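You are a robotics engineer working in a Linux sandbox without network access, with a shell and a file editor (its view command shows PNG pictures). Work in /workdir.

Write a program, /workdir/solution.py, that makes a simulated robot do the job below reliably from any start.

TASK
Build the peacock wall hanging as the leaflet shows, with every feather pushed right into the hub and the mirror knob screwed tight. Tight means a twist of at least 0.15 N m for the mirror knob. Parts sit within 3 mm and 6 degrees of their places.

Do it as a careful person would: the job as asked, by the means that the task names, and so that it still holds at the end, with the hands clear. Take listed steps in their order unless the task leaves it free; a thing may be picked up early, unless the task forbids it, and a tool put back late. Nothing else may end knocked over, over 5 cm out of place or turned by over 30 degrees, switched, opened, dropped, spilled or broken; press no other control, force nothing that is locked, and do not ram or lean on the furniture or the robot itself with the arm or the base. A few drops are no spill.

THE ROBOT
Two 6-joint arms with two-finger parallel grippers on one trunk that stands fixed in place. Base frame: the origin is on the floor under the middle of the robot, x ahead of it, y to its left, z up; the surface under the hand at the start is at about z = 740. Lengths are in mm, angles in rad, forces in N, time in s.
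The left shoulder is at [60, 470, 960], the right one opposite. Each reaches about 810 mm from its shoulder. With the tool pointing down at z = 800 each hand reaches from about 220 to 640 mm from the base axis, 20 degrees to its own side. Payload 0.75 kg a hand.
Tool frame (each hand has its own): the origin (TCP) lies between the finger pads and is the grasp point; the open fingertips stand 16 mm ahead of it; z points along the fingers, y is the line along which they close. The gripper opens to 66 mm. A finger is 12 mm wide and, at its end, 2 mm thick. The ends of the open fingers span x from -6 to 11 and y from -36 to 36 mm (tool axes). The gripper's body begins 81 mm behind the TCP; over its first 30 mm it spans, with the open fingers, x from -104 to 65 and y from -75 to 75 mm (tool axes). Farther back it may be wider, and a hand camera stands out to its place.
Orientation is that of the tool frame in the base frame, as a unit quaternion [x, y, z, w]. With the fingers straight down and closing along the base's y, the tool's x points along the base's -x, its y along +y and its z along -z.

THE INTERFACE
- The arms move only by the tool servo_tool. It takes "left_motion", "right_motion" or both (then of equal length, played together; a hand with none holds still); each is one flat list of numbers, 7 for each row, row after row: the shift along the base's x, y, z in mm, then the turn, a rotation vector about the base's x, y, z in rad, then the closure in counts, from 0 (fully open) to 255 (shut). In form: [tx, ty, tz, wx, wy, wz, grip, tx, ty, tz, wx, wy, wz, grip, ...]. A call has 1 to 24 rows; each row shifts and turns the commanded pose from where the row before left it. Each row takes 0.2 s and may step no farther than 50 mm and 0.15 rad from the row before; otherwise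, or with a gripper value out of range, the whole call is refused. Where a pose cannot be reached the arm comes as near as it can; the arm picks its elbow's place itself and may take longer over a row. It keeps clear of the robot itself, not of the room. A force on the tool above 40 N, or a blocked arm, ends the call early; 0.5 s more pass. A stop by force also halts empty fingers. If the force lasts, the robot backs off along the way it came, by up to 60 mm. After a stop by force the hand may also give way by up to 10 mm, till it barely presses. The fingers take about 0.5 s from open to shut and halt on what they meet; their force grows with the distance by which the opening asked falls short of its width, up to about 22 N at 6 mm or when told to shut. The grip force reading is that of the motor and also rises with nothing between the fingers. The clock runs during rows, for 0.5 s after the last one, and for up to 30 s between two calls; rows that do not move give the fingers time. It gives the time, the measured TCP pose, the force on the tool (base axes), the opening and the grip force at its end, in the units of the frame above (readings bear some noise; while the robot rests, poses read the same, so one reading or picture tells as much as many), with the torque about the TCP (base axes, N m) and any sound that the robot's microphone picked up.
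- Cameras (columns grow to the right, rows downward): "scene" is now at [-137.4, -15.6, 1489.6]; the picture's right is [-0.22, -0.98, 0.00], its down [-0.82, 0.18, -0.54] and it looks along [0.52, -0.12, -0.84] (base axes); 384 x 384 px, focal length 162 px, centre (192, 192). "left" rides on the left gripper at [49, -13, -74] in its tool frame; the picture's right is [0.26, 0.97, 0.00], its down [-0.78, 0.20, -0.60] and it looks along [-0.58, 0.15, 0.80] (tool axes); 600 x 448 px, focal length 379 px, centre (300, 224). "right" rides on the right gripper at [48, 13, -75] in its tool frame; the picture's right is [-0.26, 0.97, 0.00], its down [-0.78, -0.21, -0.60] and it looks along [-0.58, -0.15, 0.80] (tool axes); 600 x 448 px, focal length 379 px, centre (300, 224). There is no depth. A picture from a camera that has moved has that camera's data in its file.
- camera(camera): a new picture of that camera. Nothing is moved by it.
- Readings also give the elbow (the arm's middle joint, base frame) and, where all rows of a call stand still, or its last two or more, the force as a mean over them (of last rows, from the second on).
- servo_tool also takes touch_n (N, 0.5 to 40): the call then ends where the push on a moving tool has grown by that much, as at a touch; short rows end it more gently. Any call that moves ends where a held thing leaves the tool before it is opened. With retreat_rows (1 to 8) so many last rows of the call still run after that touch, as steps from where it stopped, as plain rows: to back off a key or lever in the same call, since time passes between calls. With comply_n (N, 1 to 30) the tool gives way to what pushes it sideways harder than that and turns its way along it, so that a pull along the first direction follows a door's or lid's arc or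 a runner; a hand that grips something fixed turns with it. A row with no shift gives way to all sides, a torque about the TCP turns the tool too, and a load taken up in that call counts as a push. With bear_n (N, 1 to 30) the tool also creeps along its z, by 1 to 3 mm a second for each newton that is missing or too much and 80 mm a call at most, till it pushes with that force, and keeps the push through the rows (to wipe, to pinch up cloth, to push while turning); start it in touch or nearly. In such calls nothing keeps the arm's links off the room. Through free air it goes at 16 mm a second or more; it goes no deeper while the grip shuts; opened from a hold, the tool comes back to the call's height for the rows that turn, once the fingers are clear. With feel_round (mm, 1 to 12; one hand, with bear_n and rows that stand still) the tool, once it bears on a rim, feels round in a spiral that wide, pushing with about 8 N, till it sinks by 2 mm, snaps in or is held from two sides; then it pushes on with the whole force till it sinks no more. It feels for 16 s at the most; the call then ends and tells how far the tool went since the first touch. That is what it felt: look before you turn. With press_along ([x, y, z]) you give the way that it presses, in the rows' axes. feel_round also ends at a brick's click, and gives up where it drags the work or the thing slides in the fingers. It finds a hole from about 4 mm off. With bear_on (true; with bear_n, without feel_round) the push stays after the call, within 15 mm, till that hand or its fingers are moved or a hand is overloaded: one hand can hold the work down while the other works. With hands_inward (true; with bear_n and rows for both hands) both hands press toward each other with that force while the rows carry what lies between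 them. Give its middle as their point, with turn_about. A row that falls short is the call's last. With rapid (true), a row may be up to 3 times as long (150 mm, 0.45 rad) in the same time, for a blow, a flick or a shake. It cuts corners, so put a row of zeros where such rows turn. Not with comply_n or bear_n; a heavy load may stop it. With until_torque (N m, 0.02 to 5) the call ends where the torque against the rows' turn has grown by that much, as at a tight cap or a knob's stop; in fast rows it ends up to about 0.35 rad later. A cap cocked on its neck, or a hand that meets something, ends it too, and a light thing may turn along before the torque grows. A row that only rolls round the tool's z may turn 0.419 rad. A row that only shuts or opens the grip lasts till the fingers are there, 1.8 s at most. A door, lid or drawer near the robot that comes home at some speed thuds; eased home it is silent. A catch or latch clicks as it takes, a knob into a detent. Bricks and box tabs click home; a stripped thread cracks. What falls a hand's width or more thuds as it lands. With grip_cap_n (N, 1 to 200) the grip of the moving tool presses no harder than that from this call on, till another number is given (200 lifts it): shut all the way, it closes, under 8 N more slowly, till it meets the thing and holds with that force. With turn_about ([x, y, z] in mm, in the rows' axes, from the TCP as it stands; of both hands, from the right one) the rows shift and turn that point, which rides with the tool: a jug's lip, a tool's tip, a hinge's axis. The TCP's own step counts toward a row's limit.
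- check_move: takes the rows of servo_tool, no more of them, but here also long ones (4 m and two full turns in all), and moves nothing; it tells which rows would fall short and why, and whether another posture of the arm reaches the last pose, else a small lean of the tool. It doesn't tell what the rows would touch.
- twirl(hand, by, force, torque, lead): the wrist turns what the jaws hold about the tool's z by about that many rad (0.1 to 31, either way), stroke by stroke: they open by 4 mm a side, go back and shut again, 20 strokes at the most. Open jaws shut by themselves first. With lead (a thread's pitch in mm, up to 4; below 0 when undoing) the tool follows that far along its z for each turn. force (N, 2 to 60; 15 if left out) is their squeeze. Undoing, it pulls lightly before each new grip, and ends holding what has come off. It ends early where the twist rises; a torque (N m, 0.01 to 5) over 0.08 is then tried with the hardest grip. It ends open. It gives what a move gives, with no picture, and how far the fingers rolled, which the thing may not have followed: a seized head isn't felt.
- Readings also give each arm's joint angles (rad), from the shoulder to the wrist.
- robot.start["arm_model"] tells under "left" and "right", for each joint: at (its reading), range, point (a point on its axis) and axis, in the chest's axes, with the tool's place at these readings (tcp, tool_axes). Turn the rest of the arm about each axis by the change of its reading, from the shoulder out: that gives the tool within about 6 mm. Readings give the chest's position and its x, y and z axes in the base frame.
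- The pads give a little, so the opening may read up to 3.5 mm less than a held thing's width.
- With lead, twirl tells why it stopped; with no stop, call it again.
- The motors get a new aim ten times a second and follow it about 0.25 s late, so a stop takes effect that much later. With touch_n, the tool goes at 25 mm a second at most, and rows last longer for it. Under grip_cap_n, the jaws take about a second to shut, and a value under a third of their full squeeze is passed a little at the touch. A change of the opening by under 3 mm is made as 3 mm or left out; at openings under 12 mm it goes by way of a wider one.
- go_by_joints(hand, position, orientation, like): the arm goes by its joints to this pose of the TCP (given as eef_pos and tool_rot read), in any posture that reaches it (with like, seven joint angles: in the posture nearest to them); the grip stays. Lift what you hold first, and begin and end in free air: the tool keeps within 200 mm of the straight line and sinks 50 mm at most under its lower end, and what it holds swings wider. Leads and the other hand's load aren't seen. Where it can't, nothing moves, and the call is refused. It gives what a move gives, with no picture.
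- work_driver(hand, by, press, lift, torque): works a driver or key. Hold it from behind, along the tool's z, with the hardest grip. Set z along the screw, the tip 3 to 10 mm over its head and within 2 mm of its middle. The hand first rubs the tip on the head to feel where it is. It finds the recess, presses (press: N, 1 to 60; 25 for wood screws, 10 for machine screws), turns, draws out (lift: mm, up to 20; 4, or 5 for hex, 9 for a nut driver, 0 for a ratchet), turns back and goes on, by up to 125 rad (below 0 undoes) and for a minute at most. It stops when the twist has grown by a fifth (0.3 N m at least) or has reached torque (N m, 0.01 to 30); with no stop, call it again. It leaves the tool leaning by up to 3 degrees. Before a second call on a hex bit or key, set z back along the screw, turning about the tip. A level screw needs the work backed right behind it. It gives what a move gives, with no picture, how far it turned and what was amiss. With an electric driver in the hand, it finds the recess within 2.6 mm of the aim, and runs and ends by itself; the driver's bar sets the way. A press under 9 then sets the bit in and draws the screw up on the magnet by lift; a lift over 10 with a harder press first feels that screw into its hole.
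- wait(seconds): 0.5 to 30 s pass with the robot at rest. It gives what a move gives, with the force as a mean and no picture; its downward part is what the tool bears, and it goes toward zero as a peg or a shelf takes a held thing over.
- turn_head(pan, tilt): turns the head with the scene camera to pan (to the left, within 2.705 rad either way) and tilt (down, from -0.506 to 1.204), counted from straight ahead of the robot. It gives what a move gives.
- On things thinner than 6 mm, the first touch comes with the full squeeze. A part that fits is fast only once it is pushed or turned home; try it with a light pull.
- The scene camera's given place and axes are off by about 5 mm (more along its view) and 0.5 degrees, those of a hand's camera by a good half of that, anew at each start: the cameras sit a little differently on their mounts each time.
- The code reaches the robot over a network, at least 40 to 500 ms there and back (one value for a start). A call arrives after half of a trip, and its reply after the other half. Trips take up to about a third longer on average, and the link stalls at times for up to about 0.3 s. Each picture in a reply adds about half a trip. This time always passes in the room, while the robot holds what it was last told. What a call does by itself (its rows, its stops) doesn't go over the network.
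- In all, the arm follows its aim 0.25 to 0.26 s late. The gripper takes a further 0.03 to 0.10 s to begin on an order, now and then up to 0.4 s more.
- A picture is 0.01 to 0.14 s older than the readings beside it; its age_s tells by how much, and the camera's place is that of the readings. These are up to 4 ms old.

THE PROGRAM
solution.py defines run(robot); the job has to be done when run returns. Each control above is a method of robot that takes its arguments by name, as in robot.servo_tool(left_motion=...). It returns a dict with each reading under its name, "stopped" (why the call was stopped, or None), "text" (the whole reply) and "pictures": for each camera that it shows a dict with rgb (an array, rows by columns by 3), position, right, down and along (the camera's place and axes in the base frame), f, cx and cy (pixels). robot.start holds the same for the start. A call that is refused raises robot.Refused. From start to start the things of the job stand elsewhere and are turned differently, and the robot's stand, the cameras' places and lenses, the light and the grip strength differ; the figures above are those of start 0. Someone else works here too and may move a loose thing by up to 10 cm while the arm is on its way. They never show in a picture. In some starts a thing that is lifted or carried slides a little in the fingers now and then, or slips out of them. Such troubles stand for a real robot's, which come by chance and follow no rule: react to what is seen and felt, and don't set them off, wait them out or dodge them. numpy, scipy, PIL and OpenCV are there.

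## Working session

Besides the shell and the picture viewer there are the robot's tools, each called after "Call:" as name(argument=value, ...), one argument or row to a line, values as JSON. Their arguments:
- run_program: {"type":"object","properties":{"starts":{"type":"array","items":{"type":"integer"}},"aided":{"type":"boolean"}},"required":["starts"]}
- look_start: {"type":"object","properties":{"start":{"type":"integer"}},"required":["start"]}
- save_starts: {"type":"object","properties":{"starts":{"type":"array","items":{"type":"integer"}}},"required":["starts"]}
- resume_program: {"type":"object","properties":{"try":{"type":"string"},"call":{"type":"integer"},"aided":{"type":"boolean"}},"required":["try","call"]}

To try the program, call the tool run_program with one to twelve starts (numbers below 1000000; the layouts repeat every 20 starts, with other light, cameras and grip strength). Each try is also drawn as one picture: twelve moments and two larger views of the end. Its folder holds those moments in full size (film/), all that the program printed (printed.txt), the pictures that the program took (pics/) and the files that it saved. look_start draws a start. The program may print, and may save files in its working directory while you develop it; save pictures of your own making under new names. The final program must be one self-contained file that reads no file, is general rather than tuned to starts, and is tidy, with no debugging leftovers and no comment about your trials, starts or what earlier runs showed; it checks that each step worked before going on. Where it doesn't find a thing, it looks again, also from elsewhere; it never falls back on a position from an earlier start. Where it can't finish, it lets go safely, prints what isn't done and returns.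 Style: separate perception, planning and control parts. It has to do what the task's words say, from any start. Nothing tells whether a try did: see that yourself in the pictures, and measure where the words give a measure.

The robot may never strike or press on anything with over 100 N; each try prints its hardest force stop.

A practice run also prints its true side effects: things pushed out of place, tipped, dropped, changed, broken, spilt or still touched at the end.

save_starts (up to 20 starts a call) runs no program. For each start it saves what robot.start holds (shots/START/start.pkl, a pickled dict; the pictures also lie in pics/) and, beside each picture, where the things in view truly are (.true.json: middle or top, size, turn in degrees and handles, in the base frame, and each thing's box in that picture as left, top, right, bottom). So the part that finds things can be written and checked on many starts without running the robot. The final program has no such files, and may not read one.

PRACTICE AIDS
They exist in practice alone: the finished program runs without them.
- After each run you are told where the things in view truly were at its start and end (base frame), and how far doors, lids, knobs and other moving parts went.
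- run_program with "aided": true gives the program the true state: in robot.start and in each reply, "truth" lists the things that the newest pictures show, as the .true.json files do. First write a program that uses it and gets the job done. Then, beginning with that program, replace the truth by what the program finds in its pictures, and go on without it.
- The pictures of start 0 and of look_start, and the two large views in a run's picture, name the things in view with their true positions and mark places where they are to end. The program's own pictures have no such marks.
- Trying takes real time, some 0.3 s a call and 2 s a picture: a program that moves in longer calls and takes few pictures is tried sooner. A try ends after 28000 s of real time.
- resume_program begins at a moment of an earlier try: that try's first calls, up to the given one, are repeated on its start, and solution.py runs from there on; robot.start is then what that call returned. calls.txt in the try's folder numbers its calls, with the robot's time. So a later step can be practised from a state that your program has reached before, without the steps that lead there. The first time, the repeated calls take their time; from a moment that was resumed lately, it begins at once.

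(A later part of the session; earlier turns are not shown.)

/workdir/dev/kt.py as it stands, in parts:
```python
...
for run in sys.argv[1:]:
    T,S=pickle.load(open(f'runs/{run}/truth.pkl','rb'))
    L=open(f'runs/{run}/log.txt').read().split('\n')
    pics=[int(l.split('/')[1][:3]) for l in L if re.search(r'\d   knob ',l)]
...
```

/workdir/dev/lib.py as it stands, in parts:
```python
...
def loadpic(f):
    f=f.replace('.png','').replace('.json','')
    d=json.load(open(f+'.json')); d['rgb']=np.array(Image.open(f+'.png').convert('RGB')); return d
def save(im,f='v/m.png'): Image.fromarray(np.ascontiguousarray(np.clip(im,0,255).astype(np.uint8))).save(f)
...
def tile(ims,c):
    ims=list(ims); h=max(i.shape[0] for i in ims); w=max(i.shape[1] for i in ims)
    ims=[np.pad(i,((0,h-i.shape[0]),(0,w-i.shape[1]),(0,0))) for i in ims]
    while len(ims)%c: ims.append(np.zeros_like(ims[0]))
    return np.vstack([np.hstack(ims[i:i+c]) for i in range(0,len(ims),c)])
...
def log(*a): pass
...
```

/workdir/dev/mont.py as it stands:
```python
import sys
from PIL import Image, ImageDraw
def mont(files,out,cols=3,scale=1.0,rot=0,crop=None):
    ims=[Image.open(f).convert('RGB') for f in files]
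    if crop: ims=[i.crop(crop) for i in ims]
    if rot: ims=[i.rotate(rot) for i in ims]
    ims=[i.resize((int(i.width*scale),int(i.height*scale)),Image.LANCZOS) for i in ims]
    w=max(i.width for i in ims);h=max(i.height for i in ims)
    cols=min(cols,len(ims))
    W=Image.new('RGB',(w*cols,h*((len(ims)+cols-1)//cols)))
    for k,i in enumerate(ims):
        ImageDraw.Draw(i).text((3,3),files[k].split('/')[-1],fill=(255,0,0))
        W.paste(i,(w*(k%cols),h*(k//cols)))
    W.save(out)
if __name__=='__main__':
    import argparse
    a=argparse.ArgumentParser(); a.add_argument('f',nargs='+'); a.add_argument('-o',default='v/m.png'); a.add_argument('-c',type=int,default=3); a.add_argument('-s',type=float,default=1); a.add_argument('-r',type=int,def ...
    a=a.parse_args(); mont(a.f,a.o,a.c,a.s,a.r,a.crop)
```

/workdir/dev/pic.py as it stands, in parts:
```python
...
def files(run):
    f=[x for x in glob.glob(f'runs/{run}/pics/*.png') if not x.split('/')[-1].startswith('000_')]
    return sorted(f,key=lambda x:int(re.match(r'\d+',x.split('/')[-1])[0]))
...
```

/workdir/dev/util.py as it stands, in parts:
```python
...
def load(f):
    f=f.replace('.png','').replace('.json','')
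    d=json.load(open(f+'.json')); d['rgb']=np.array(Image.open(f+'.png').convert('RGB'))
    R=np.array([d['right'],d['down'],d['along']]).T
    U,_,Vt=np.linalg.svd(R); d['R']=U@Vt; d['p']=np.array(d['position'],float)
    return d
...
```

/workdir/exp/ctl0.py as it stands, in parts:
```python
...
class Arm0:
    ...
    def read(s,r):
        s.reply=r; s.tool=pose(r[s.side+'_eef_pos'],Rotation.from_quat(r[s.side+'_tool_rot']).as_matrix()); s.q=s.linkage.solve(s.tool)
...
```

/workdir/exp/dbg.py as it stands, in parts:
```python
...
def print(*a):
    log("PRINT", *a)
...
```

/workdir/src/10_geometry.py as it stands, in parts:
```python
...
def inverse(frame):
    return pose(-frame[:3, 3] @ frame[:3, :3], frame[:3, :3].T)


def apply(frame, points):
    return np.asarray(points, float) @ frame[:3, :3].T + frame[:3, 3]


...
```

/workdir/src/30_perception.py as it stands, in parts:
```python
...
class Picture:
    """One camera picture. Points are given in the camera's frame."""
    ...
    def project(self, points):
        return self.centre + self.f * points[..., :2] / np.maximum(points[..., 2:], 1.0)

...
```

```bash
cd /workdir && cat src/50_control.py
```

```text
# ======================================================================================
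# Control
# ======================================================================================

class Setback(Exception):
    """A step has not worked out; the job then looks again and plans anew."""


class Arm:
    """One arm. Its soft joints sag and stick, so every aim leads the wanted angles by that much."""
    STIFFNESS = np.array([80.0, 100.0, 120.0, 30.0, 30.0, 17.0]) * 1000

    def __init__(self, robot, side):
        self.robot, self.side, self.linkage = robot, side, Linkage(robot.start, side)
        self.offsets = np.zeros(6)
        self.asked = 66
        self.note(robot.start)
        self.way, self.trim = np.zeros(6), np.zeros(6)
        self.drift()

    def note(self, reply):
        self.reply = reply
        self.opening = reply[self.side + "_gripper_width"]
        read = pose(reply[self.side + "_eef_pos"], Rotation.from_quat(reply[self.side + "_tool_rot"]).as_matrix())
        self.joints, solved = joints_of(reply[self.side + "_joint angles"]), self.linkage.solve(read)
        if solved is not None and np.abs(solved - self.joints).max() < 0.02:
            self.joints = (self.joints + solved) / 2

    def call(self, control, **arguments):
        try:
            self.note(control(**arguments))
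        except self.robot.Refused as refusal:
            self.drift()
            raise Setback(f"a move was refused: {refusal}") from refusal

    def drift(self):
        """After a move that ended early, the robot aims at about where the arm stands."""
        self.aim, self.command, self.adrift = self.joints, self.linkage.forward(self.joints), True

    @property
    def tool(self):
        """Where the tool truly is."""
        return self.linkage.forward(self.joints + self.offsets)

    @property
    def twist(self):
        """The torque in N m with which the tool is turned clockwise, as seen from above."""
        return self.reply[self.side + "_wrist_torque"][2]

    def joints_for(self, tool):
        joints = self.linkage.solve(tool)
        if joints is None or not self.linkage.allows(joints - self.offsets):
            raise Setback("a pose is out of reach")
        return joints - self.offsets

    def lead(self, joints, way):
        """How far an aim has to lie beyond the joints for them to go on moving that way."""
        reach = norm((self.linkage.chain(joints)[1][3] - self.linkage.shoulder)[:2]) / 100
        sag = np.array([0, 2.8 - 4.9 * reach, -4.4 - 1.15 * reach, 0, 0, 0])
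        play = np.array([4.0, 1.4 + 2.5 * reach, 7.5, 2.7, 2.0, 4.0])
        return (sag + way * play) / 1000

    def strain(self, joints, force):
        """How far an aim has to lie beyond the joints for the tool to bear with a force."""
        return 0 if force is None else self.linkage.jacobian(joints + self.offsets)[:3].T @ force / self.STIFFNESS

    def anchor(self):
        """Makes sure of where the robot is aiming, after something else than rows has moved it."""
        aim = self.joints + self.lead(self.joints, 0)
        tool = self.linkage.forward(aim)
        self.call(self.robot.go_by_joints, hand=self.side, position=tool[:3, 3].tolist(),
                  orientation=Rotation.from_matrix(tool[:3, :3]).as_quat().tolist(), like=np.insert(aim, 2, 0).tolist())
        self.aim, self.command, self.way, self.adrift = aim, tool, np.zeros(6), False

    def rows_to(self, aim):
        """The rows from the present aim to a new one, in the steps that the robot resolves."""
        for count in range(1, 200):
            tools = [self.linkage.forward(joints) for joints in np.linspace(self.aim, aim, count + 1)]
            steps = [step_between(a, b) for a, b in zip(tools, tools[1:])]
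            if all(norm(step[:3]) < 48 and norm(step[3:]) < 0.145 for step in steps) and (
                    np.abs(aim - self.aim).max() < 0.3 * count):
                break
        self.aim, rows = aim, []
        for tool in tools[1:]:
            step = step_between(self.command, tool)
            step = np.r_[step[:3].round(1), step[3:].round(4)]
            self.command = stepped(self.command, step)
            rows.append([*step, round(255 * (1 - self.asked / 66))])
        return rows

    def send(self, aims):
        rows = [row for aim in aims for row in self.rows_to(aim)]
        for first in range(0, len(rows), 24):
            self.call(self.robot.servo_tool, **{self.side + "_motion": np.ravel(rows[first:first + 24]).tolist()})
            if self.reply["stopped"] or "out of reach" in self.reply["text"]:
                log("STOP", self.reply["text"].split("\n")[-1])  # DBG
                self.drift()
                raise Setback(self.reply["stopped"] or "the arm fell short")

    def follow(self, path, force=None, learn=False):
        """Runs through joint angles; with a force, the tool bears that way while it does."""
        aims, last = [], self.joints
        for joints in path:
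            self.way = np.where(np.abs(joints - last) > 0.0004, np.sign(joints - last), self.way)
            aims.append(joints + self.lead(joints, self.way) + self.trim + self.strain(joints, force))
            last = joints
        self.send(aims + aims[-1:])
        if learn:
            self.trim += 0.25 * np.clip(path[-1] - self.joints, -0.006, 0.006)

    def glide(self, *tools, speed=10.0, **options):
        """Straight moves of the tool from pose to pose, by speed mm a row."""
        path = []
        for start, end in zip((self.tool, *tools), tools):
            step = step_between(start, end)
            count = int(np.ceil(max(norm(step[:3]), 200 * norm(step[3:]), 0.1) / speed))
            path += [self.joints_for(stepped(start, step * (i + 1) / count)) for i in range(count)]
        if np.abs(np.diff([self.joints, *path], axis=0)).max() > 0.5:
            raise Setback("the wrist would have to swing round")
        self.follow(path, **options)

    def rest(self):
        """Takes all strain off the joints."""
        self.way = np.zeros(6)
        self.send([self.joints + self.lead(self.joints, 0) + self.trim])

    def set_opening(self, opening):
        """The fingers go to this opening during the next move."""
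        self.asked = np.clip(opening, 0, 66)

    def grip(self, opening):
        self.set_opening(opening)
        self.send([self.aim] * 4)


class Hand:
    """What one arm does with things. load is the part that it holds, at the pose held in the tool frame."""
    TIP_DIP = 0.045
    SQUEEZE = 6.5
    HOLDING_FORCE = 6.0
    KNOB_TWIST = 0.3
    LEAST_TWIST = 0.18
    KNOB_OPENING = 43

    def __init__(self, arm, bench, planner):
        self.arm, self.bench, self.planner, self.vision = arm, bench, planner, bench.vision
        self.load = self.held = self.grasp = None
        self.engaged = self.parked = False

    def within_reach(self, tool):
        nearer = self.planner.drawn_in(self.arm, tool)
        if nearer is None:
            raise Setback("a pose is out of reach")
        return nearer

    def rise(self, height=CARRY_Z):
        """Straight up, and inward where the arm is too short for that."""
        arm, tool = self.arm, self.arm.tool
        if tool[2, 3] < height - 5:
            stops = [self.planner.drawn_in(arm, raised(tool, by)) for by in np.linspace(0, height - tool[2, 3], 4)[1:]]
            if stops[0] is not None:
                arm.glide(*[stop for stop in stops if stop is not None], speed=12)
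        if arm.adrift:
            arm.anchor()

    def travel(self, tool):
        self.rise()
        self.parked = False
        load = None if self.load is None else apply(self.held, self.load.shape.rim)
        path = self.planner.route(self.arm, tool, load)
        if path is None:
            raise Setback("there is no way to a pose")
        if path:
            before = [self.arm.joints, *path][-2]
            run_in = (path[-1] - before) * min(0.5, 0.06 / np.abs(path[-1] - before).max())
            self.arm.follow([*path[:-1], path[-1] - run_in, path[-1]])

    def park(self):
        if not self.parked:
            self.travel(self.planner.parking(self.arm))
            self.parked = True

    def look_at(self, point, height, turn=0.0):
        """A picture of a point on the table, or None if this hand cannot get one."""
        tool = self.planner.viewpoint(self.arm, point, height, turn)
        if tool is None:
            return None
        self.arm.set_opening(66)
        self.travel(tool)
        return self.vision.shoot(self.arm)

    def hover(self, tool):
        """Goes to where the camera has a good look before the tool comes down to a pose."""
        self.travel(self.within_reach(raised(tool, max(LOOK_HEIGHT, CARRY_Z - tool[2, 3]))))

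    def take(self, move):
        """Comes down from above a thing and shuts the fingers on it."""
        arm, thing, before = self.arm, move.thing, move.tool
        arm.glide(self.within_reach(shifted(raised(before, 40), before[:3, 0] * (8, 8, 0))), learn=True)
        thing.stirred(1.5, 0.02)
        if not self.vision.follow(self.vision.shoot(arm), thing) or norm((move.tool - before)[:3, 3]) > 7:
            raise Setback(f"the {thing.shape.name} is not where it was")
        arm.set_opening(move.opening)
        arm.glide(raised(move.tool, 16), speed=6, learn=True)
        arm.glide(move.tool, speed=3)
        log("  down", st(step_between(move.tool, arm.tool)), move.opening)  # DBG
        if arm.tool[2, 3] > move.tool[2, 3] + 3:
            thing.stirred()
            raise Setback(f"the fingers did not get round the {thing.shape.name}")
        self.grasp, self.held = move.grasp, inverse(arm.tool) @ thing.place
        arm.grip(move.grasp.width - self.SQUEEZE)
        thing.stirred()
        log("  grip", arm.opening, move.grasp.width)  # DBG
        if not self.pinches() or arm.opening > move.grasp.width + 1.2:
            raise Setback(f"the fingers missed the {thing.shape.name}")
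        if thing is not self.bench.board:
            self.load = thing
            self.bench.forget(thing)

    def let_go(self, by=10):
        arm = self.arm
        arm.rest()
        arm.grip(arm.opening + by)
        self.load, self.engaged = None, False
        self.rise(max(CARRY_Z, arm.tool[2, 3] + 40))

    def pinches(self):
        return self.arm.opening > self.arm.asked + 1.5

    def holds(self):
        return self.load is not None and self.pinches()

    def sight_load(self):
        """Takes a picture and measures how the part sits in the fingers."""
        if not self.holds():
            raise Setback(f"the {self.load.shape.name} has slipped out")
        picture, shape = self.vision.shoot(self.arm), self.load.shape
        self.bench.hide_behind_board(picture)
        fit = self.vision.in_hand(picture, shape, self.held)
        log("    in hand", fit.matched, fit.expected, st(step_between(self.held, self.vision.mounts[self.arm] @ fit.frame)), self.arm.opening)  # DBG
        if fit.convinces(0.35):
            self.held = self.vision.mounts[self.arm] @ fit.frame
        elif self.grasp.final:
            raise Setback(f"the {shape.name} does not show in the fingers")
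        picture.solids = self.load.solids(inverse(self.vision.mounts[self.arm]) @ self.held)
        return picture

    def sight(self, seat, touched=False):
        """Measures the part and the board, and returns the part's pose in the board's frame."""
        board = self.bench.board
        board.stirred(*((3.0, 0.04) if touched else (0.7, 0.006)))
        before = board.place  # DBG
        picture = self.sight_load()
        if not self.vision.follow(picture, board, roam=120) and self.bench.in_view(picture, board) > 60:
            raise Setback("the board does not show")
        place = inverse(board.place) @ self.arm.tool @ self.held
        log("  sight", desc(inverse(seat.place) @ place), "board moved", st(step_between(before, board.place)), *sounds(self.arm))  # DBG
        return place

    def tool_for(self, place):
        """The tool's pose that puts the part at a place in the board's frame."""
        return self.bench.board.place @ place @ inverse(self.held)

    def enter(self, seat, gate):
        """Brings the part past the slot's mouth or a pin's top."""
        arm, distance = self.arm, seat.gates[gate]
        if seat.slides:
            ready = seat.before(distance + 12, 8, self.TIP_DIP)
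            way = [seat.before(distance + 5, -1, self.TIP_DIP), seat.before(distance - 9, -1, self.TIP_DIP)]
        else:
            ready, way = seat.before(distance + 5.5), [seat.before(distance - 5)]
        bias = np.zeros(3)
        for attempt in range(8):
            if attempt and seat.slides:
                arm.glide(self.tool_for(way[0]), speed=4)
            arm.glide(self.tool_for(ready), speed=5, learn=not attempt and not gate)
            self.engaged = gate > 0
            self.sight(seat, touched=attempt > 0)
            self.engaged = True
            arm.glide(*(self.tool_for(shifted(place, -bias)) for place in way), speed=2)
            place = self.sight(seat, touched=True)
            if not seat.slides and not seat.has_taken(place, gate):
                self.feel_for_pin(way[0])
                place = self.sight(seat, touched=True)
            if seat.has_taken(place, gate):
                return
            bias = np.clip(bias + 0.6 * seat.aside(place, gate), -4, 4) * seat.slides
            log("RETRY enter", seat.shape.name)  # DBG
        self.engaged = gate > 0
        raise Setback(f"the {seat.shape.name} does not go in")

    def feel_for_pin(self, place):
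        """Slides the part in a spiral over the pin's top, aiming below it, until it sinks."""
        level = self.arm.tool[2, 3]
        for angles in np.arange(0, 6 * np.pi, np.pi / 4).reshape(-1, 4):
            self.arm.glide(*(self.tool_for(shifted(place, heading(angle) * angle / 8)) for angle in angles), speed=2)
            log("    feel", "%.1f" % (self.arm.tool[2, 3] - level), desc(inverse(self.bench.board.place @ place) @ self.arm.tool @ self.held))  # DBG
            if self.arm.tool[2, 3] < level - 1.5:
                return

    def press_home(self, seat):
        arm = self.arm
        inward = -(self.bench.board.place @ seat.place)[:3, :3] @ seat.entry
        if seat.slides:
            arm.glide(self.tool_for(seat.before(4, 0, 0.01)), speed=2)
        for force in (2, 3, 4.5, 6) if seat.slides else (2, 5):
            arm.glide(self.tool_for(seat.before(-1)), speed=1.5, force=inward * force)
            if seat.miss(self.sight(seat, touched=True))[0] < (0.7 if seat.slides else 2.5):
                return
            log("RETRY press", seat.shape.name)  # DBG

    def mount(self, seat):
        """Sets the part in the fingers into its seat and lets go of it."""
        place = inverse(self.bench.board.place) @ self.arm.tool @ self.held
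        self.engaged = seat.has_taken(place)
        if self.engaged:
            place = self.sight(seat, touched=True)
        else:
            self.rise(self.arm.tool[2, 3] + 60)
            self.sight_load()
            above = self.tool_for(seat.before(seat.gates[0] + 12))
            self.travel(self.within_reach(raised(above, max(12, CARRY_Z + 5 - above[2, 3]))))
            place = self.sight(seat)
            if self.planner.seat_effort(self.arm, inverse(self.held), seat, self.bench.board.place, 0.01) == np.inf:
                raise Setback("the seat is out of reach with this grasp")
        for gate in range(len(seat.gates)):
            if not seat.has_taken(place, gate):
                self.enter(seat, gate)
        if seat is not KNOB_SEAT:
            self.press_home(seat)
        self.let_go()

    def hold_board(self, tool):
        """Bears on the board with shut fingers."""
        arm = self.arm
        arm.set_opening(0)
        self.travel(raised(tool, 70))
        arm.glide(raised(tool, 10), learn=True)
        arm.glide(raised(tool, -2), speed=2, force=-UP * self.HOLDING_FORCE)
        log("  holding", desc(tool), st(step_between(tool, arm.tool)), arm.reply[arm.side + "_ft_force"])  # DBG

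    def screw(self):
        """Turns the knob down, stroke by stroke, until it resists enough; tells whether it did."""
        twists, peaks = [], []
        self.arm.set_opening(self.KNOB_OPENING)
        self.travel(self.planner.over_knob(self.arm, self.bench.board.place, 20))
        for _ in range(14):
            height = self.grip_knob()
            peaks.append(self.stroke(0.15 if height < 2.8 else 0.6, twists))
            self.arm.rest()
            self.arm.grip(self.KNOB_OPENING)
            if height < 2.8 and (peaks[-1] > self.KNOB_TWIST or sum(peak > self.LEAST_TWIST for peak in peaks) > 1):
                return True
            back = self.planner.over_knob(self.arm, self.bench.board.place, 20)
            self.arm.follow([self.arm.joints_for(tool) for tool in (raised(self.arm.tool, 6), back)])
        return False

    def grip_knob(self):
        """Comes down on the knob on the stud and grips it hard; returns its height over home."""
        arm, board = self.arm, self.bench.board
        picture = self.vision.shoot(arm)
        board.stirred()
        before = board.place  # DBG
        if not self.vision.follow(picture, board, roam=100):
            raise Setback("the board does not show")
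        place = self.bench.check(picture, KNOB_SEAT)
        log("  knob", place is not None and desc(inverse(KNOB_SEAT.place) @ place), "board moved", st(step_between(before, board.place)))  # DBG
        height, tool = 0.0 if place is None else KNOB_SEAT.miss(place)[0], self.planner.over_knob(arm, board.place, 20)
        if norm((tool - arm.tool)[:2, 3]) > 10:
            raise Setback("the board has moved")
        arm.glide(raised(tool, max(height, 2.5) - 20), speed=2)
        arm.grip(2 * (KNOB_RADIUS - self.SQUEEZE))
        if not self.pinches():
            raise Setback("the knob is not on the stud")
        return height

    def stroke(self, step, twists):
        """Turns the knob about its own axis; returns the most by which the twist rose over that of a free knob."""
        arm, peak = self.arm, 0.0
        start, axis = arm.tool, pose(apply(arm.tool, FINGERTIP))
        for angle in np.arange(step, 2 * STROKE + 0.01, step):
            tool = axis @ flat(0, 0, 0, -angle) @ inverse(axis) @ start
            arm.follow([arm.joints_for(tool)])
            twists.append(arm.twist)
            rise = arm.twist - np.median(twists)
            peak = max(peak, rise)
            log("    roll %.2f twist %.2f" % (angle, twists[-1]), arm.reply[arm.side + "_ft_force"], arm.opening, st(step_between(tool, arm.tool)), *sounds(arm))  # DBG
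            if peak > self.KNOB_TWIST or peak > 0.15 and rise < peak - 0.1 or norm((arm.tool - tool)[:2, 3]) > 3.5:
                break
        return peak

    def put_down(self, place):
        arm, part = self.arm, self.load
        self.rise(arm.tool[2, 3] + 60)
        self.sight_load()
        tool = place @ self.grasp.frame
        self.hover(tool)
        self.sight_load()
        levelled = place @ inverse(self.held)
        if not part.shape.round and self.planner.effort(arm, levelled, 0.02) < np.inf:
            tool = levelled
        lowest = apply(tool @ self.held, part.shape.rim)[:, 2].min()
        tool = raised(tool, place[2, 3] + 0.5 - lowest)
        arm.glide(raised(tool, 14), learn=True)
        arm.glide(tool, speed=3)
        lying = arm.tool @ self.held
        self.let_go()
        self.bench.loose.append(part.put(flat(*lying[:2, 3], place[2, 3], yaw_of(lying)), (4, 4, 1.5, 0.1)))

    def drag(self, place):
        """Draws the board, held by a pin, along the table."""
        board = self.bench.board
        shift = (place - board.place)[:3, 3] * (1, 1, 0)
        start = self.arm.tool
        try:
            self.arm.glide(shifted(start, shift), speed=4)
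        finally:
            board.put(shifted(board.place, (self.arm.tool - start)[:3, 3] * (1, 1, 0)), (10, 10, 0.5, 0.2))
        self.let_go(14)

    def set_aside(self):
        """Puts the part in the fingers down on the nearest free place."""
        self.rise()
        self.grasp = copy(self.grasp)
        self.grasp.final = False
        for place in self.planner.free_places(self.load, self.arm.tool[:3, 3]):
            if self.planner.room_to_let_go(self.arm, self.load, self.grasp, place):
                return self.put_down(place)

    def recover(self):
        """After a setback, leaves the hand empty and clear of everything."""
        for _ in range(3):
            try:
                if self.load is not None:
                    self.bench.last_seen[self.load.shape] = self.arm.tool[:3, 3]
                if self.holds() and not self.engaged:
                    self.set_aside()
                if self.pinches():
                    self.let_go()
                self.load, self.engaged = None, False
                return self.rise()
            except Setback as setback:
                print("Setback:", setback)
```

```bash
cd /workdir && cat src/60_job.py; cat exp/dbg.py exp/slip.py exp/drop.py exp/am.py; cat build.sh resume.sh
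```

```text
# ======================================================================================
# The job
# ======================================================================================

class Job:
    SETBACKS = 4
    TOLERANCE = 2.0
    SIDES = (0.0, 1.3, -1.3)

    def __init__(self, robot):
        self.robot = robot
        arms = [Arm(robot, side) for side in ("left", "right")]
        self.vision = Vision(robot, arms)
        self.bench = Bench(self.vision)
        self.planner = Planner(self.bench, arms)
        self.hands = {arm: Hand(arm, self.bench, self.planner) for arm in arms}
        self.active, self.tight = None, False
        self.drags, self.setbacks, self.refits = 8, 0, Counter()

    def use(self, arm):
        """The hand of an arm, with the other one out of its way."""
        self.other(self.hands[arm]).park()
        self.active = self.hands[arm]
        return self.active

    def other(self, hand):
        return next(other for other in self.hands.values() if other is not hand)

    def look_at(self, point, height, turn=0.0, arms=None):
        for arm in arms or self.planner.nearest_arms(point):
            if self.planner.viewpoint(arm, point, height, turn) is not None:
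                return self.use(arm).look_at(point, height, turn)
        return None

    def survey(self):
        for arm, hand in self.hands.items():
            hand.rise()
            self.vision.shoot(arm)
            hand.park()
        for pan, tilt in ((0, 0.91), (0, 0.75), (0.25, 1.0), (-0.25, 1.0)):
            self.robot.turn_head(pan=pan, tilt=tilt)
            if self.bench.survey(Picture(self.robot.camera(camera="scene")["pictures"]["scene"])):
                return
        raise Setback("the board, the trays and the leaflet do not all show")

    def find_board(self, arm=None, turn=0.0):
        """A picture of the board, whose place is then known."""
        board = self.bench.board
        for height, swing in ((150, 0), (230, 0), (230, 1), (300, -1)):
            picture = self.look_at(board.place[:3, 3], height, turn + swing, arm and [arm])
            if picture and self.vision.follow(picture, board, roam=140):
                return picture
        raise Setback("the board does not show")

    def calibrate(self, arm):
        """Views of the board from three sides tell how far the joints' readings are off."""
        for turn in self.SIDES:
            self.find_board(arm, turn)
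            log("cal", arm.side, arm.offsets * 1e3, desc(self.bench.board.place))  # DBG

    def open_seats(self, seats=SEATS):
        return [seat for seat in seats if seat not in self.bench.filled]

    def missing(self, seats):
        """The shapes of which fewer parts are known than these seats need."""
        shapes = [seat.shape for seat in self.open_seats(seats)]
        return [shape for shape in shapes if len(self.bench.parts(shape)) < shapes.count(shape)]

    def scan(self, point, height=210, turn=0.0):
        picture = self.look_at(point, height, turn)
        if picture:
            self.bench.observe(picture, point, 190)

    def search(self, seats):
        """Looks over the table, outward from where such parts were last, until the seats have theirs."""
        bench = self.bench
        for height, turn in ((210, 0.0), (170, 1.0)):
            points = [np.array(point) for point in product((300, 490, 680), range(-600, 601, 200), [TABLE_Z])]
            points += [bench.last_seen[shape] for shape in set(self.missing(seats)) if shape in bench.last_seen]
            while points and self.missing(seats):
                shape = self.missing(seats)[0]
                hints = [part.middle for part in bench.parts(shape)] or [bench.board.middle]
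                hint = bench.last_seen.get(shape, np.mean(hints, 0))
                points.sort(key=lambda point: norm((point - hint)[:2]))
                self.scan(points.pop(0), height, turn)

    def review(self, seat, picture):
        """Tells whether a picture shows a seat's part; if that is not home, it counts as loose again."""
        bench = self.bench
        place = bench.check(picture, seat)
        if place is None:
            return False
        log("  review", SEATS.index(seat), seat.shape.name, desc(inverse(seat.place) @ place), "error %.1f" % seat.error(place))  # DBG
        allowed = min(self.TOLERANCE + 0.4 * self.refits[seat], 3.0)
        bench.mark(seat, seat.has_taken(place) if seat is KNOB_SEAT else seat.error(place) < allowed)
        if seat not in bench.filled:
            log("RETRY refit", seat.shape.name)  # DBG
            self.refits[seat] += 1
            bench.loose.append(bench.thing(seat.shape.name, bench.board.place @ place, (2, 2, 1, 0.05)))
        return True

    def inspect(self, seats, picture=None):
        """Looks at seats, from other sides if need be; one whose part does not show counts as open."""
        board, unseen, views = self.bench.board, list(seats), Counter()
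        while unseen:
            board.stirred()
            if picture and self.vision.follow(picture, board, roam=100):
                unseen = [seat for seat in unseen if not self.review(seat, picture)]
            if unseen and views[unseen[0]] == len(self.SIDES):
                self.bench.mark(unseen.pop(0), False)
            if unseen:
                spot = apply(board.place @ unseen[0].place, unseen[0].shape.middle)
                picture = self.look_at((spot + board.place[:3, 3]) / 2, 140, self.SIDES[views[unseen[0]]])
                views[unseen[0]] += 1

    def confirm(self, seat):
        self.active.arm.grip(66)
        self.inspect([seat], self.vision.shoot(self.active.arm))

    def plan(self, seats):
        """The board is drawn into reach while it is bare, for feathers shake loose on the way."""
        bench, planner = self.bench, self.planner
        parts = [part for part in bench.loose if any(part.shape is seat.shape for seat in seats)]
        if not parts:
            return None
        move = planner.board_move(SEATS) if self.drags and not bench.filled else None
        self.drags = self.drags - 1 if move else 0
        return move or planner.next_move(parts, seats) or planner.board_move(seats, gain=0.0)

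    def approach(self, move):
        """Looks at a thing from above; returns the move as it is best in the light of that, or None."""
        hand = self.use(move.arm)
        hand.arm.set_opening(66)
        hand.hover(move.tool)
        picture, before = self.vision.shoot(hand.arm), move.tool
        if move.thing is self.bench.board:
            move.thing.stirred()
            seen = self.vision.follow(picture, move.thing, roam=140)
            return move if seen and norm((move.tool - before)[:3, 3]) < 10 else None
        self.bench.observe(picture, move.thing.middle, 130)
        if move.thing not in self.bench.loose or norm(step_between(before, move.tool) * (1, 1, 1, 99, 99, 99)) > 15:
            return None
        picks = [pick for pick in self.planner.picks(move.thing, [move.grasp]) if pick.arm is move.arm]
        if not picks or picks[0].cost > move.cost + 1:
            return None
        move.opening = picks[0].opening
        return move

    def carry_out(self, move):
        hand = self.active
        hand.take(move)
        if move.thing is self.bench.board:
            hand.drag(move.place)
            hand.arm.grip(66)
            if not self.vision.follow(self.vision.shoot(hand.arm), move.thing, roam=60):
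                self.find_board()
            log("  dragged", desc(move.thing.place))  # DBG
        elif move.seat is None:
            hand.put_down(move.place)
        else:
            hand.mount(move.seat)
            self.confirm(move.seat)

    def advance(self, seats):
        """Makes one move toward filling the seats."""
        move = self.plan(seats)
        if move is None:
            self.search(seats)
            self.find_board()
            move = self.plan(seats)
        self.attempt(move)

    def attempt(self, move):
        if move is None:
            raise Setback("nothing in reach would help")
        log("MOVE", move.arm.side, move.thing.shape.name, desc(move.thing.place), gd(move.grasp), "cost %.1f" % move.cost, "seat %d" % SEATS.index(move.seat) if move.seat else desc(move.place))  # DBG
        try:
            if self.approach(move):
                self.carry_out(move)
            else:
                self.planner.failures[move.thing, move.arm, move.grasp] += 0.3
                log("RETRY approach")  # DBG
        except Setback as setback:
            print("Setback:", setback)
            self.planner.failures[move.thing, move.arm, move.grasp] += 1.5
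            self.take_stock(move)

    def take_stock(self, move):
        """After a move has failed, empties the hand and finds out what has become of the thing."""
        hand = self.active
        at_seat, lost, spot = hand.engaged, hand.load is not None and not hand.holds(), hand.arm.tool[:3, 3]
        hand.recover()
        if at_seat:
            self.confirm(move.seat)
        if move.seat not in self.bench.filled and (at_seat or lost):
            self.scan(spot, 170)

    def fill(self, step):
        """Carries out one step of the leaflet, and puts right what shifts meanwhile."""
        seats = [seat for seat in SEATS if seat in step or seat.slides and SEATS.index(seat) < SEATS.index(step[0])]
        for _ in range(10 + 5 * len(step)):
            if not self.open_seats(seats):
                self.inspect(seats)
            if not self.open_seats(seats):
                return
            self.advance(next(filter(None, map(self.open_seats, LEAFLET_STEPS.values()))))
        raise Setback("a step of the leaflet does not come to an end")

    def tighten(self):
        """One hand holds the board down while the other one screws the knob tight."""
        self.fill([KNOB_SEAT])
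        while (plan := self.planner.knob_plan(self.bench.board.place)) is None:
            self.attempt(self.planner.board_move([KNOB_SEAT], gain=0.0))
        turner = self.hands[plan[0]]
        self.use(self.other(turner).arm).hold_board(plan[1])
        self.active = turner
        self.tight = turner.screw()
        turner.rise(turner.arm.tool[2, 3] + 50)
        self.other(turner).park()
        if not self.tight:
            raise Setback("the knob does not get tight")

    def persist(self, action, *arguments):
        """Carries out an action, and begins it again after a setback."""
        while True:
            try:
                return action(*arguments)
            except Setback as setback:
                self.setbacks += 1
                if self.setbacks > self.SETBACKS:
                    raise
                print("Setback:", setback)
                self.empty_hands()

    def empty_hands(self):
        for hand in self.hands.values():
            hand.recover()

    def prepare(self):
        self.persist(self.survey)
        for arm, tray in zip(self.hands, self.bench.trays):
            self.persist(self.calibrate, arm)
            for x in (-75, 75):
                self.persist(self.scan, apply(tray.place, (x, 0, 0)))
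        self.persist(self.search, SEATS)

    def build(self):
        for step in LEAFLET_STEPS.values():
            self.persist(self.fill, step)
        self.persist(self.tighten)
        self.persist(self.fill, [KNOB_SEAT])

    def withdraw(self):
        self.empty_hands()
        for hand in self.hands.values():
            try:
                hand.park()
            except Setback as setback:
                print("Setback:", setback)

    def report(self):
        undone = [title for title, seats in LEAFLET_STEPS.items() if self.open_seats(seats)]
        undone += ["tightening the knob"] * (not self.tight)
        print(f"Not done: {', '.join(undone)}." if undone else "The peacock is built, and its knob is tight.")


def run(robot):
    job = Job(robot)
    try:
        job.prepare()
        job.build()
    except Setback as setback:
        print("Giving up:", setback)
    job.withdraw()
    job.report()


import pickle, io, zlib, base64, time as _time
np.set_printoptions(precision=1, suppress=True, linewidth=190)
_LOG = []
_CALLS = [0, 0]
def log(*a):
    _LOG.append("%4d/%03d " % tuple(_CALLS) + " ".join(str(x) for x in a))
_print = print
def print(*a):
    log("PRINT", *a)
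def desc(T): return '[%.1f %.1f %.1f | %.1f %.1f %.1f]' % (*T[:3, 3], *(rotvec(T) / DEG))
def st(v): return '[%.1f %.1f %.1f | %.1f %.1f %.1f]' % (*v[:3], *(v[3:] / DEG))
def gd(g): return 'w%.0f lean(%.0f %.0f)' % (g.width, *np.degrees(np.arcsin(g.frame[:2, 2])))
def sounds(a): return [l for l in a.reply['text'].split('\n') if any(w in l for w in ('sound', 'click', 'thud', 'heard', 'microphone', 'crack'))]
class _Spy:
    def __init__(self, robot): self.r = robot; self.start = robot.start; self.Refused = robot.Refused; self.truth = None
    def __getattr__(self, name):
        def call(**k):
            reply = getattr(self.r, name)(**k); _CALLS[0] += 1
            if name == "camera": _CALLS[1] += 1
            if reply.get("truth") and name == "camera": _TRUTH[_CALLS[1]] = reply["truth"]
            return reply
        return call
_TRUTH = {}
def _names(robot):
    d = {"robot": robot}
    d.update({"c:" + k: v for k, v in globals().items() if isinstance(v, type) and v.__module__ == Job.__module__})
    d.update({"s:" + k: v for k, v in SHAPES.items()})
    d.update({"t:%d" % i: v for i, v in enumerate(SEATS)})
    d.update({"g:%s:%d" % (k, i): g for k, v in GRASPS.items() for i, g in enumerate(v)})
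    return d
def _dump(job):
    ids = {id(v): k for k, v in _names(job.robot).items()}
    class P(pickle.Pickler):
        def persistent_id(self, o):
            if isinstance(o, Shape) and id(o) not in ids: return "s:board"
            if isinstance(o, np.ndarray) and o.ndim == 3: return "none"
            return ids.get(id(o))
    f = io.BytesIO(); P(f).dump((job, _CALLS)); open("state_%d.bin" % _CALLS[0], "wb").write(base64.b64encode(zlib.compress(f.getvalue())))
def _load(text, robot):
    names = _names(robot)
    class U(pickle.Unpickler):
        def persistent_load(self, k): return names.get(k)
    job, calls = U(io.BytesIO(zlib.decompress(base64.b64decode(text)))).load()
    _CALLS[0] = calls[0]
    job.bench.mark(None, False)
    return job
_SHOTS = {}
_shoot = Vision.shoot
def _sh(self, arm):
    p = _shoot(self, arm); job = _JOB[0]; b = job.bench; h = job.hands[arm]
    _SHOTS[_CALLS[1]] = dict(call=_CALLS[0], side=arm.side, joints=p.joints, opening=arm.opening, camera=self.camera(p), mount=self.mounts[arm], offsets=arm.offsets,
        board=b.board and b.board.place, filled=[SEATS.index(s) for s in b.filled], load=h.load and h.load.shape.name, held=h.held, loose=[(t.shape.name, t.place) for t in b.loose])
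    return p
Vision.shoot = _sh
_JOB = [None]
_init = Job.__init__
def _in(self, robot): _JOB[0] = self; _init(self, robot)
Job.__init__ = _in
_advance = Job.advance
def _adv(self, seats):
    _dump(self); _advance(self, seats)
Job.advance = _adv
_run = run
def run(robot):
    robot.start.setdefault('arm_model', AM)
    t0, c0 = _time.time(), _time.process_time()
    try:
        if "STATE" in globals():
            job = _JOB[0] = _load(STATE, _Spy(robot))
            try: globals().get("resumed", Job.build)(job)
            except Setback as e: print("Giving up:", e)
            if "resumed" not in globals(): job.withdraw(); job.report()
        else:
            _run(_Spy(robot))
    except Exception:
        import traceback; log("PRINT CRASH", traceback.format_exc()[-900:])
    open("log.txt", "w").write("\n".join(_LOG) + "\n")
    pickle.dump((_TRUTH, _SHOTS), open("truth.pkl", "wb"))
    from collections import Counter
    _print("\n".join(l[:150] if "CRASH" not in l else l for l in _LOG if "PRINT" in l)[-1200:])
    _print(dict(Counter(l.split("RETRY ")[1] for l in _LOG if "RETRY" in l)), "moves", sum("MOVE" in l for l in _LOG), _CALLS, "real %.0f cpu %.0f" % (_time.time() - t0, _time.process_time() - c0))
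# practice only: lets carried parts go at random spots
import random
_RNG = random.Random()
_BUDGET = [None]
SLIP_SPAN = globals().get("SLIP_SPAN", 700)
_take = Hand.take
def _t(self, move):
    _take(self, move)
    _RNG.seed(int(self.arm.tool[0, 3] * 1e6))
    _BUDGET[0] = _RNG.uniform(60, SLIP_SPAN) if self.load is not None else None
Hand.take = _t
_rows = Arm.rows_to
_DROPPED = [None]
def _s(self, aims):
    hand, at = _JOB[0].hands[self], self.command[:3, 3].copy()
    rows = [row for aim in aims for row in self.rows_to(aim)]
    if hand.load is not None and not hand.engaged and _BUDGET[0] is not None:
        for i, row in enumerate(rows):
            _BUDGET[0] -= norm(row[:3]); at += row[:3]
            if _BUDGET[0] < 0 and at[2] > 785:
                _DROPPED[0] = hand.load.shape.name; self.set_opening(hand.grasp.width + 5)
                log("DROP", hand.load.shape.name, at.round())
                rows = rows[:i + 2]
                for r in rows[i:]: r[6] = round(255 * (1 - self.asked / 66))
                break
    for first in range(0, len(rows), 24):
        self.call(self.robot.servo_tool, **{self.side + "_motion": np.ravel(rows[first:first + 24]).tolist()})
        if self.reply["stopped"] or "out of reach" in self.reply["text"]:
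            log("STOP", self.reply["text"].split("\n")[-1]); self.drift(); _DROPPED[0] = _BUDGET[0] = None
            raise Setback(self.reply["stopped"] or "the arm fell short")
    if _DROPPED[0]:
        _DROPPED[0] = _BUDGET[0] = None; self.drift(); self.asked = max(self.asked, self.opening)
        raise Setback("let go on purpose")
Arm.send = _s
_stock = Job.take_stock
def _ts(self, move):
    hand = self.active; lost = hand.load is not None and not hand.holds(); spot = hand.arm.tool[:3, 3]
    shape = move.thing.shape; n = len(self.bench.parts(shape))
    _stock(self, move)
    if lost:
        found = len(self.bench.parts(shape)) > n
        log("LANDED", shape.name, "found" if found else "lost", spot.round())
        if not found:
            cands = [t for t in _TRUTH.get(_CALLS[1], []) if shape.name.split()[-1] in t["name"] and (shape.name in t["name"] or "feather" not in shape.name) and "tray" not in t["name"]]
            known = [apply(self.bench.board.place @ s.place, s.shape.middle) for s in self.bench.filled] + [p.middle for p in self.bench.loose] + _GONE
            cands = [t for t in cands if all(norm((np.array(t["centre"]) - k)[:2]) > 12 for k in known)] 
            if cands:
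                c = np.array(min(cands, key=lambda t: norm((np.array(t["centre"]) - spot)[:2]))["centre"]); _GONE.append(c)
                for h, turn in ((170, 1.0), (100, 0.0)):
                    if self.look_at(c, h, turn): log("SAMPLE", shape.name, c.round())
                self.bench.fixtures.append(self.bench.thing("knob", flat(*c[:2], 750)))
            else: log("SAMPLE none", shape.name)
            for step in LEAFLET_STEPS.values():
                seat = next((s for s in step[::-1] if s.shape is shape and s not in self.bench.filled and s not in _SKIP), None)
                if seat: _SKIP.append(seat)
_GONE, _SKIP = [], []
Job.take_stock = _ts
Job.open_seats = lambda self, seats=SEATS: [s for s in seats if s not in self.bench.filled and s not in _SKIP]
def _build(self):
    for step in LEAFLET_STEPS.values():
        for _ in range(4 * len(step) + 2):
            if not self.open_seats(step): break
            try: self.advance(self.open_seats(step))
            except Setback as e: print("Setback", e); self.empty_hands(); break
Job.build = _build
Job.search = lambda self, seats, _s=Job.search: None if self.bench.filled or _SKIP else _s(self, seats)
AM={'left': {'at': [0.97302, 0.61872, 0.0, 0.85032, 0.00087, 1.69786, 0.96813], 'range': [[-3.05433, 3.05433], [-1.81514, 1.22173], [0.0, 0.0], [0.03491, 3.10669], [-3.05433, 3.05433], [-1.8326, 2.19911], [-3.05433, 3.05433]], 'point': [[60.0, 470.0, -48.1], [60.0, 470.0, 0.0], [60.0, 470.0, 0.0], [185.2, 286.1, 209.8], [297.2, 121.6, 230.2], [353.2, 39.4, 240.3], [351.6, 41.5, 135.6]], 'axis': [[0.0, 0.0, -1.0], [0.8266, 0.5628, 0.0], [0.0, 0.0, 0.0], [0.8266, 0.5628, 0.0], [-0.5599, 0.8223, -0.1015], [0.8266, 0.5628, -0.0009], [0.015, -0.0205, 0.9997]], 'slides': [False, False, False, False, False, False, False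], 'tcp': [350.3, 43.5, 40.6], 'tool_axes': [[-0.9999, 0.0041, 0.0143], [0.0044, 0.9998, 0.0204], [-0.0142, 0.0205, -0.9997]]}, 'right': {'at': [0.43546, 0.10612, 0.0, 1.58214, 0.0007, 1.4748, 0.43127], 'range': [[-3.05433, 3.05433], [-1.81514, 1.22173], [0.0, 0.0], [0.03491, 3.10669], [-3.05433, 3.05433], [-1.8326, 2.19911], [-3.05433, 3.05433]], 'point': [[60.0, -470.0, -48.0], [60.0, -470.0, 0.0], [60.0, -470.0, 0.0], [142.5, -431.6, 292.0], [322.6, -347.8, 268.6], [412.6, -305.9, 256.8], [410.6, -306.8, 152.1]], 'axis': [[0.0, 0.0, 1.0], [-0.4219, 0.9067, 0.0], [0.0, 0.0, 0.0], [-0.4219, 0.9067, 0.0], [0.9004, 0.4189, -0.1172], [-0.4218, 0.9067, 0.0006], [-0.0197, -0.0085, -0.9998]], 'slides': [False, False, False, False, False, False, False], 'tcp': [408.8, -307.6, 57.1], 'tool_axes': [[-0.9998, -0.0033, 0.019], [-0.0035, 1.0, -0.0084], [-0.0189, -0.0085, -0.9998]]}}
#!/bin/bash
cd /workdir
if [ "$1" = final ]; then cat src/*.py | grep -v '# DBG$' > solution.py; else cat src/*.py exp/am.py $1 exp/dbg.py > solution.py; fi
python3 -m py_compile solution.py && rm -rf __pycache__
#!/bin/bash
# resume.sh RUN CALL [exp file]
cd /workdir
echo "STATE = '$(cat runs/$1/state_$2.bin)'" > /tmp/state.py
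./build.sh "/tmp/state.py $3"
```

```bash
cd /workdir && ls runs | tail -20; cat dev/pic.py dev/rp.py dev/lib.py; cat > /tmp/samples.py <<'E'
import pickle,re,glob,numpy as np
from PIL import Image, ImageDraw
tiles=[]
for s in (3,4,5,8,13,14,17):
    run=f'runs/028_start{s}'
    T,S=pickle.load(open(run+'/truth.pkl','rb'))
    for l in open(run+'/log.txt'):
        if 'SAMPLE' in l and 'none' not in l: print(s,l.strip())
E
python3 /tmp/samples.py | head -80; ls runs/028_start3/pics | head -5
```

```text
024_start3
025_start3
026_start3
027_start0
027_start1
027_start11
027_start12
027_start15
027_start16
027_start18
027_start2
027_start6
027_start7
028_start13
028_start14
028_start17
028_start3
028_start4
028_start5
028_start8
import sys,glob,re
sys.path.insert(0,'dev')
from mont import mont
def files(run):
    f=[x for x in glob.glob(f'runs/{run}/pics/*.png') if not x.split('/')[-1].startswith('000_')]
    return sorted(f,key=lambda x:int(re.match(r'\d+',x.split('/')[-1])[0]))
if __name__=='__main__':
    f=files(sys.argv[1]); n=[int(a) for a in sys.argv[2].split(',')]
    mont([f[i-1] for i in n],'v/m.png',int(sys.argv[3]) if len(sys.argv)>3 else 3,float(sys.argv[4]) if len(sys.argv)>4 else .75)
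exec(open('dev/lib.py').read())
import io, zlib, base64, re
sys.path.insert(0,'dev')
from pic import files
def st(v): return '[%.1f %.1f %.1f | %.1f %.1f %.1f]' % (*v[:3], *(v[3:] / DEG))
def gd(g): return 'w%.0f lean(%.0f %.0f)' % (g.width, *np.degrees(np.arcsin(g.frame[:2, 2])))
_CALLS=[0,0]
_d=open('exp/dbg.py').read(); exec(_d[_d.index('def _names'):_d.index('_SHOTS = {}')])
def states(run): return sorted(int(re.findall(r'\d+',f)[-1]) for f in glob.glob(f'runs/{run}/state_*.bin'))
def job_at(run,call): return _load(open(f'runs/{run}/state_{max(s for s in states(run) if s<=call)}.bin').read(),None)
def shot(run,n,job,opening=66):
    f=files(run)[n-1]; side='left' if 'left' in f else 'right'; arm=[a for a in job.hands if a.side==side][0]
    S=start_of(int(run.split('start')[1])%20); p=Picture(loadpic(f)); p.arm=arm
    given=inverse(arm.linkage.forward(joints_of(S[side+'_joint angles'])))@Picture(S['pictures'][side]).read_pose
    p.joints=arm.linkage.solve(p.read_pose@inverse(given)); blockf(p,job.vision.mounts[arm],opening); return p
import pickle,sys,json,glob,time
from PIL import Image
for _f in sorted(glob.glob('src/*.py')): exec(compile(open(_f).read(),_f,'exec'))
np.set_printoptions(precision=2, suppress=True, linewidth=190)
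def loadpic(f):
    f=f.replace('.png','').replace('.json','')
    d=json.load(open(f+'.json')); d['rgb']=np.array(Image.open(f+'.png').convert('RGB')); return d
def save(im,f='v/m.png'): Image.fromarray(np.ascontiguousarray(np.clip(im,0,255).astype(np.uint8))).save(f)
def start_of(s): return pickle.load(open(f'shots/{s}/start.pkl','rb'))
def draw(pic,items,s=1,mask=True):
    im=pic.rgb.copy()
    if mask:
        e=cv2.morphologyEx(pic.blocked,cv2.MORPH_GRADIENT,np.ones((2,2)))>0; im[e]=(0,255,255)
    im=cv2.resize(im,None,fx=s,fy=s,interpolation=cv2.INTER_CUBIC).clip(0,255).astype(np.uint8)
    for shape,frame in items:
        e=visible_edges(pic,shape,frame)
        for uv in pic.project(apply(frame,e['point'])): cv2.circle(im,tuple((uv*s*16-8).astype(int)),int(10+4*s),(255,0,255),-1,cv2.LINE_AA,4)
    return im
def tile(ims,c):
    ims=list(ims); h=max(i.shape[0] for i in ims); w=max(i.shape[1] for i in ims)
    ims=[np.pad(i,((0,h-i.shape[0]),(0,w-i.shape[1]),(0,0))) for i in ims]
    while len(ims)%c: ims.append(np.zeros_like(ims[0]))
    return np.vstack([np.hstack(ims[i:i+c]) for i in range(0,len(ims),c)])
def truth_pose(t,name=None):
    n={'peacock board':'board','peacock body':'body','mirror knob':'knob'}.get(t['name'],t['name'])
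    if n=='peacock wing': n=name or 'right wing'
    if n not in SHAPES: return None,None
    sh=SHAPES[n]; R=rot_z(t['yaw']*DEG); c=np.array(t['centre'],float)-R@np.r_[sh.middle[:2],0]; c[2]=t['foot_top_z'][0]+(10 if n=='board' else 0)
    return n,pose(c,R)
def mounts(S,h):
    pic=Picture(S['pictures'][h]); m=S['arm_model'][h]
    T=pose(S[h+'_eef_pos'],nearest_rotation(np.array(m['tool_axes']).T)); M=inverse(T)@pic.read_pose
    f=Fit(pic,fingertip_shape(66),lambda x:inverse(stepped(M,x)),np.diag([3,3,3,.004,.004,.004])**2*9,reaches=(36,28,20,12,8,5,3,2.5))
    return M,inverse(f.frame)
def blockf(pic,Mt,w):
    for sd in(1,-1): pic.block(apply(inverse(Mt),finger_corners(w,sd)))
def log(*a): pass
def desc(T): return '[%.1f %.1f %.1f | %.1f %.1f %.1f]'%(*T[:3,3],*(rotvec(T)/DEG))
3 110/033 SAMPLE short feather [ 405. -358.  750.]
3 112/034 SAMPLE short feather [ 405. -358.  750.]
3 144/043 SAMPLE short feather [ 509. -181.  748.]
3 146/044 SAMPLE short feather [ 509. -181.  748.]
3 300/096 SAMPLE long feather [498. 152. 745.]
3 302/097 SAMPLE long feather [498. 152. 745.]
4 233/074 SAMPLE short feather [506. 173.   5.]
4 235/075 SAMPLE short feather [506. 173.   5.]
4 288/092 SAMPLE long feather [385. 104. 745.]
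4 290/093 SAMPLE long feather [385. 104. 745.]
4 430/136 SAMPLE long feather [548. 170. 755.]
4 432/137 SAMPLE long feather [548. 170. 755.]
4 448/142 SAMPLE right wing [ 420. -114.  764.]
4 450/143 SAMPLE right wing [ 420. -114.  764.]
4 466/148 SAMPLE left wing [ 376. -196.  745.]
4 468/149 SAMPLE left wing [ 376. -196.  745.]
5 213/067 SAMPLE short feather [ 352. -186.  754.]
5 215/068 SAMPLE short feather [ 352. -186.  754.]
5 400/128 SAMPLE long feather [349. 101. 765.]
5 402/129 SAMPLE long feather [349. 101. 765.]
5 489/155 SAMPLE body [395.  65. 773.]
5 491/156 SAMPLE body [395.  65. 773.]
8 144/045 SAMPLE short feather [ 346. -332.  750.]
8 146/046 SAMPLE short feather [ 346. -332.  750.]
8 162/051 SAMPLE short feather [ 348. -106.  745.]
8 164/052 SAMPLE short feather [ 348. -106.  745.]
8 205/065 SAMPLE long feather [321.  63. 768.]
8 207/066 SAMPLE long feather [321.  63. 768.]
8 239/076 SAMPLE long feather [ 282. -119.    5.]
8 241/077 SAMPLE long feather [ 282. -119.    5.]
8 272/086 SAMPLE long feather [ 143. -318.    5.]
8 274/087 SAMPLE long feather [ 143. -318.    5.]
8 291/092 SAMPLE long feather [352. -39. 755.]
8 293/093 SAMPLE long feather [352. -39. 755.]
8 332/103 SAMPLE long feather [  42. -112.  145.]
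13 182/057 SAMPLE short feather [ 400. -355.  750.]
13 184/058 SAMPLE short feather [ 400. -355.  750.]
13 203/063 SAMPLE long feather [291.   9. 756.]
13 205/064 SAMPLE long feather [291.   9. 756.]
13 381/116 SAMPLE right wing [334. -16. 770.]
13 383/117 SAMPLE right wing [334. -16. 770.]
13 424/131 SAMPLE body [ 506. -255.  751.]
13 426/132 SAMPLE body [ 506. -255.  751.]
13 441/137 SAMPLE knob [ 361. -496.  752.]
13 443/138 SAMPLE knob [ 361. -496.  752.]
14 90/027 SAMPLE short feather [368.  55. 760.]
14 92/028 SAMPLE short feather [368.  55. 760.]
14 400/124 SAMPLE long feather [428. 221. 754.]
14 402/125 SAMPLE long feather [428. 221. 754.]
14 787/256 SAMPLE right wing [ 482. -120.  756.]
14 789/257 SAMPLE right wing [ 482. -120.  756.]
14 807/263 SAMPLE left wing [ 386. -119.  774.]
14 809/264 SAMPLE left wing [ 386. -119.  774.]
14 837/273 SAMPLE body [ 438. -252.  754.]
14 839/274 SAMPLE body [ 438. -252.  754.]
17 104/035 SAMPLE short feather [ 366. -107.  752.]
17 106/036 SAMPLE short feather [ 366. -107.  752.]
17 217/073 SAMPLE long feather [418.  75. 755.]
17 219/074 SAMPLE long feather [418.  75. 755.]
17 235/079 SAMPLE long feather [504. 242. 749.]
17 237/080 SAMPLE long feather [504. 242. 749.]
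17 257/086 SAMPLE long feather [425.  17. 762.]
17 259/087 SAMPLE long feather [425.  17. 762.]
17 279/092 SAMPLE long feather [430.  47. 760.]
17 281/093 SAMPLE long feather [430.  47. 760.]
17 312/102 SAMPLE long feather [492.  35. 749.]
17 314/103 SAMPLE long feather [492.  35. 749.]
000_left.json
000_left.png
000_right.json
000_right.png
000_scene.json
```

```bash
cd /workdir && cat > dev/samples.py <<'E'
exec(open('dev/rp.py').read())
import re
def samples():
    out=[]
    for s in (3,4,5,8,13,14,17):
        run=f'028_start{s}'
        T,S=pickle.load(open(f'runs/{run}/truth.pkl','rb')); f=files(run)
        for l in open(f'runs/{run}/log.txt'):
            m=re.match(r'\s*\d+/(\d+) SAMPLE (.*) \[(.*)\]',l)
            if m:
                c=np.array(m[3].split(),float); n=int(m[1])
                if c[2]>700: out.append(dict(run=run,n=n,name=m[2],c=c,file=f[n-1],S=S[n],T=T.get(n)))
    return out
if __name__=='__main__':
    ims=[]
    for s in samples()[1::2]:
        p=Picture(loadpic(s['file'])); q=apply(inverse(s['S']['camera']),s['c']); uv=p.project(q); r=int(75*p.f/q[2])
        M=np.array([[100/r,0,100-uv[0]*100/r],[0,100/r,100-uv[1]*100/r]])*1.2
        im=cv2.warpAffine(p.rgb,M,(240,240),flags=cv2.INTER_LINEAR).clip(0,255).astype(np.uint8)
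        cv2.putText(im,'%s/%d %s z%d'%(s['run'][9:],s['n'],s['name'][:5],s['c'][2]),(3,14),0,.5,(255,255,255),1); ims.append(im)
    save(tile(ims,6))
E
python3 dev/samples.py
```

```text
(no output)
```

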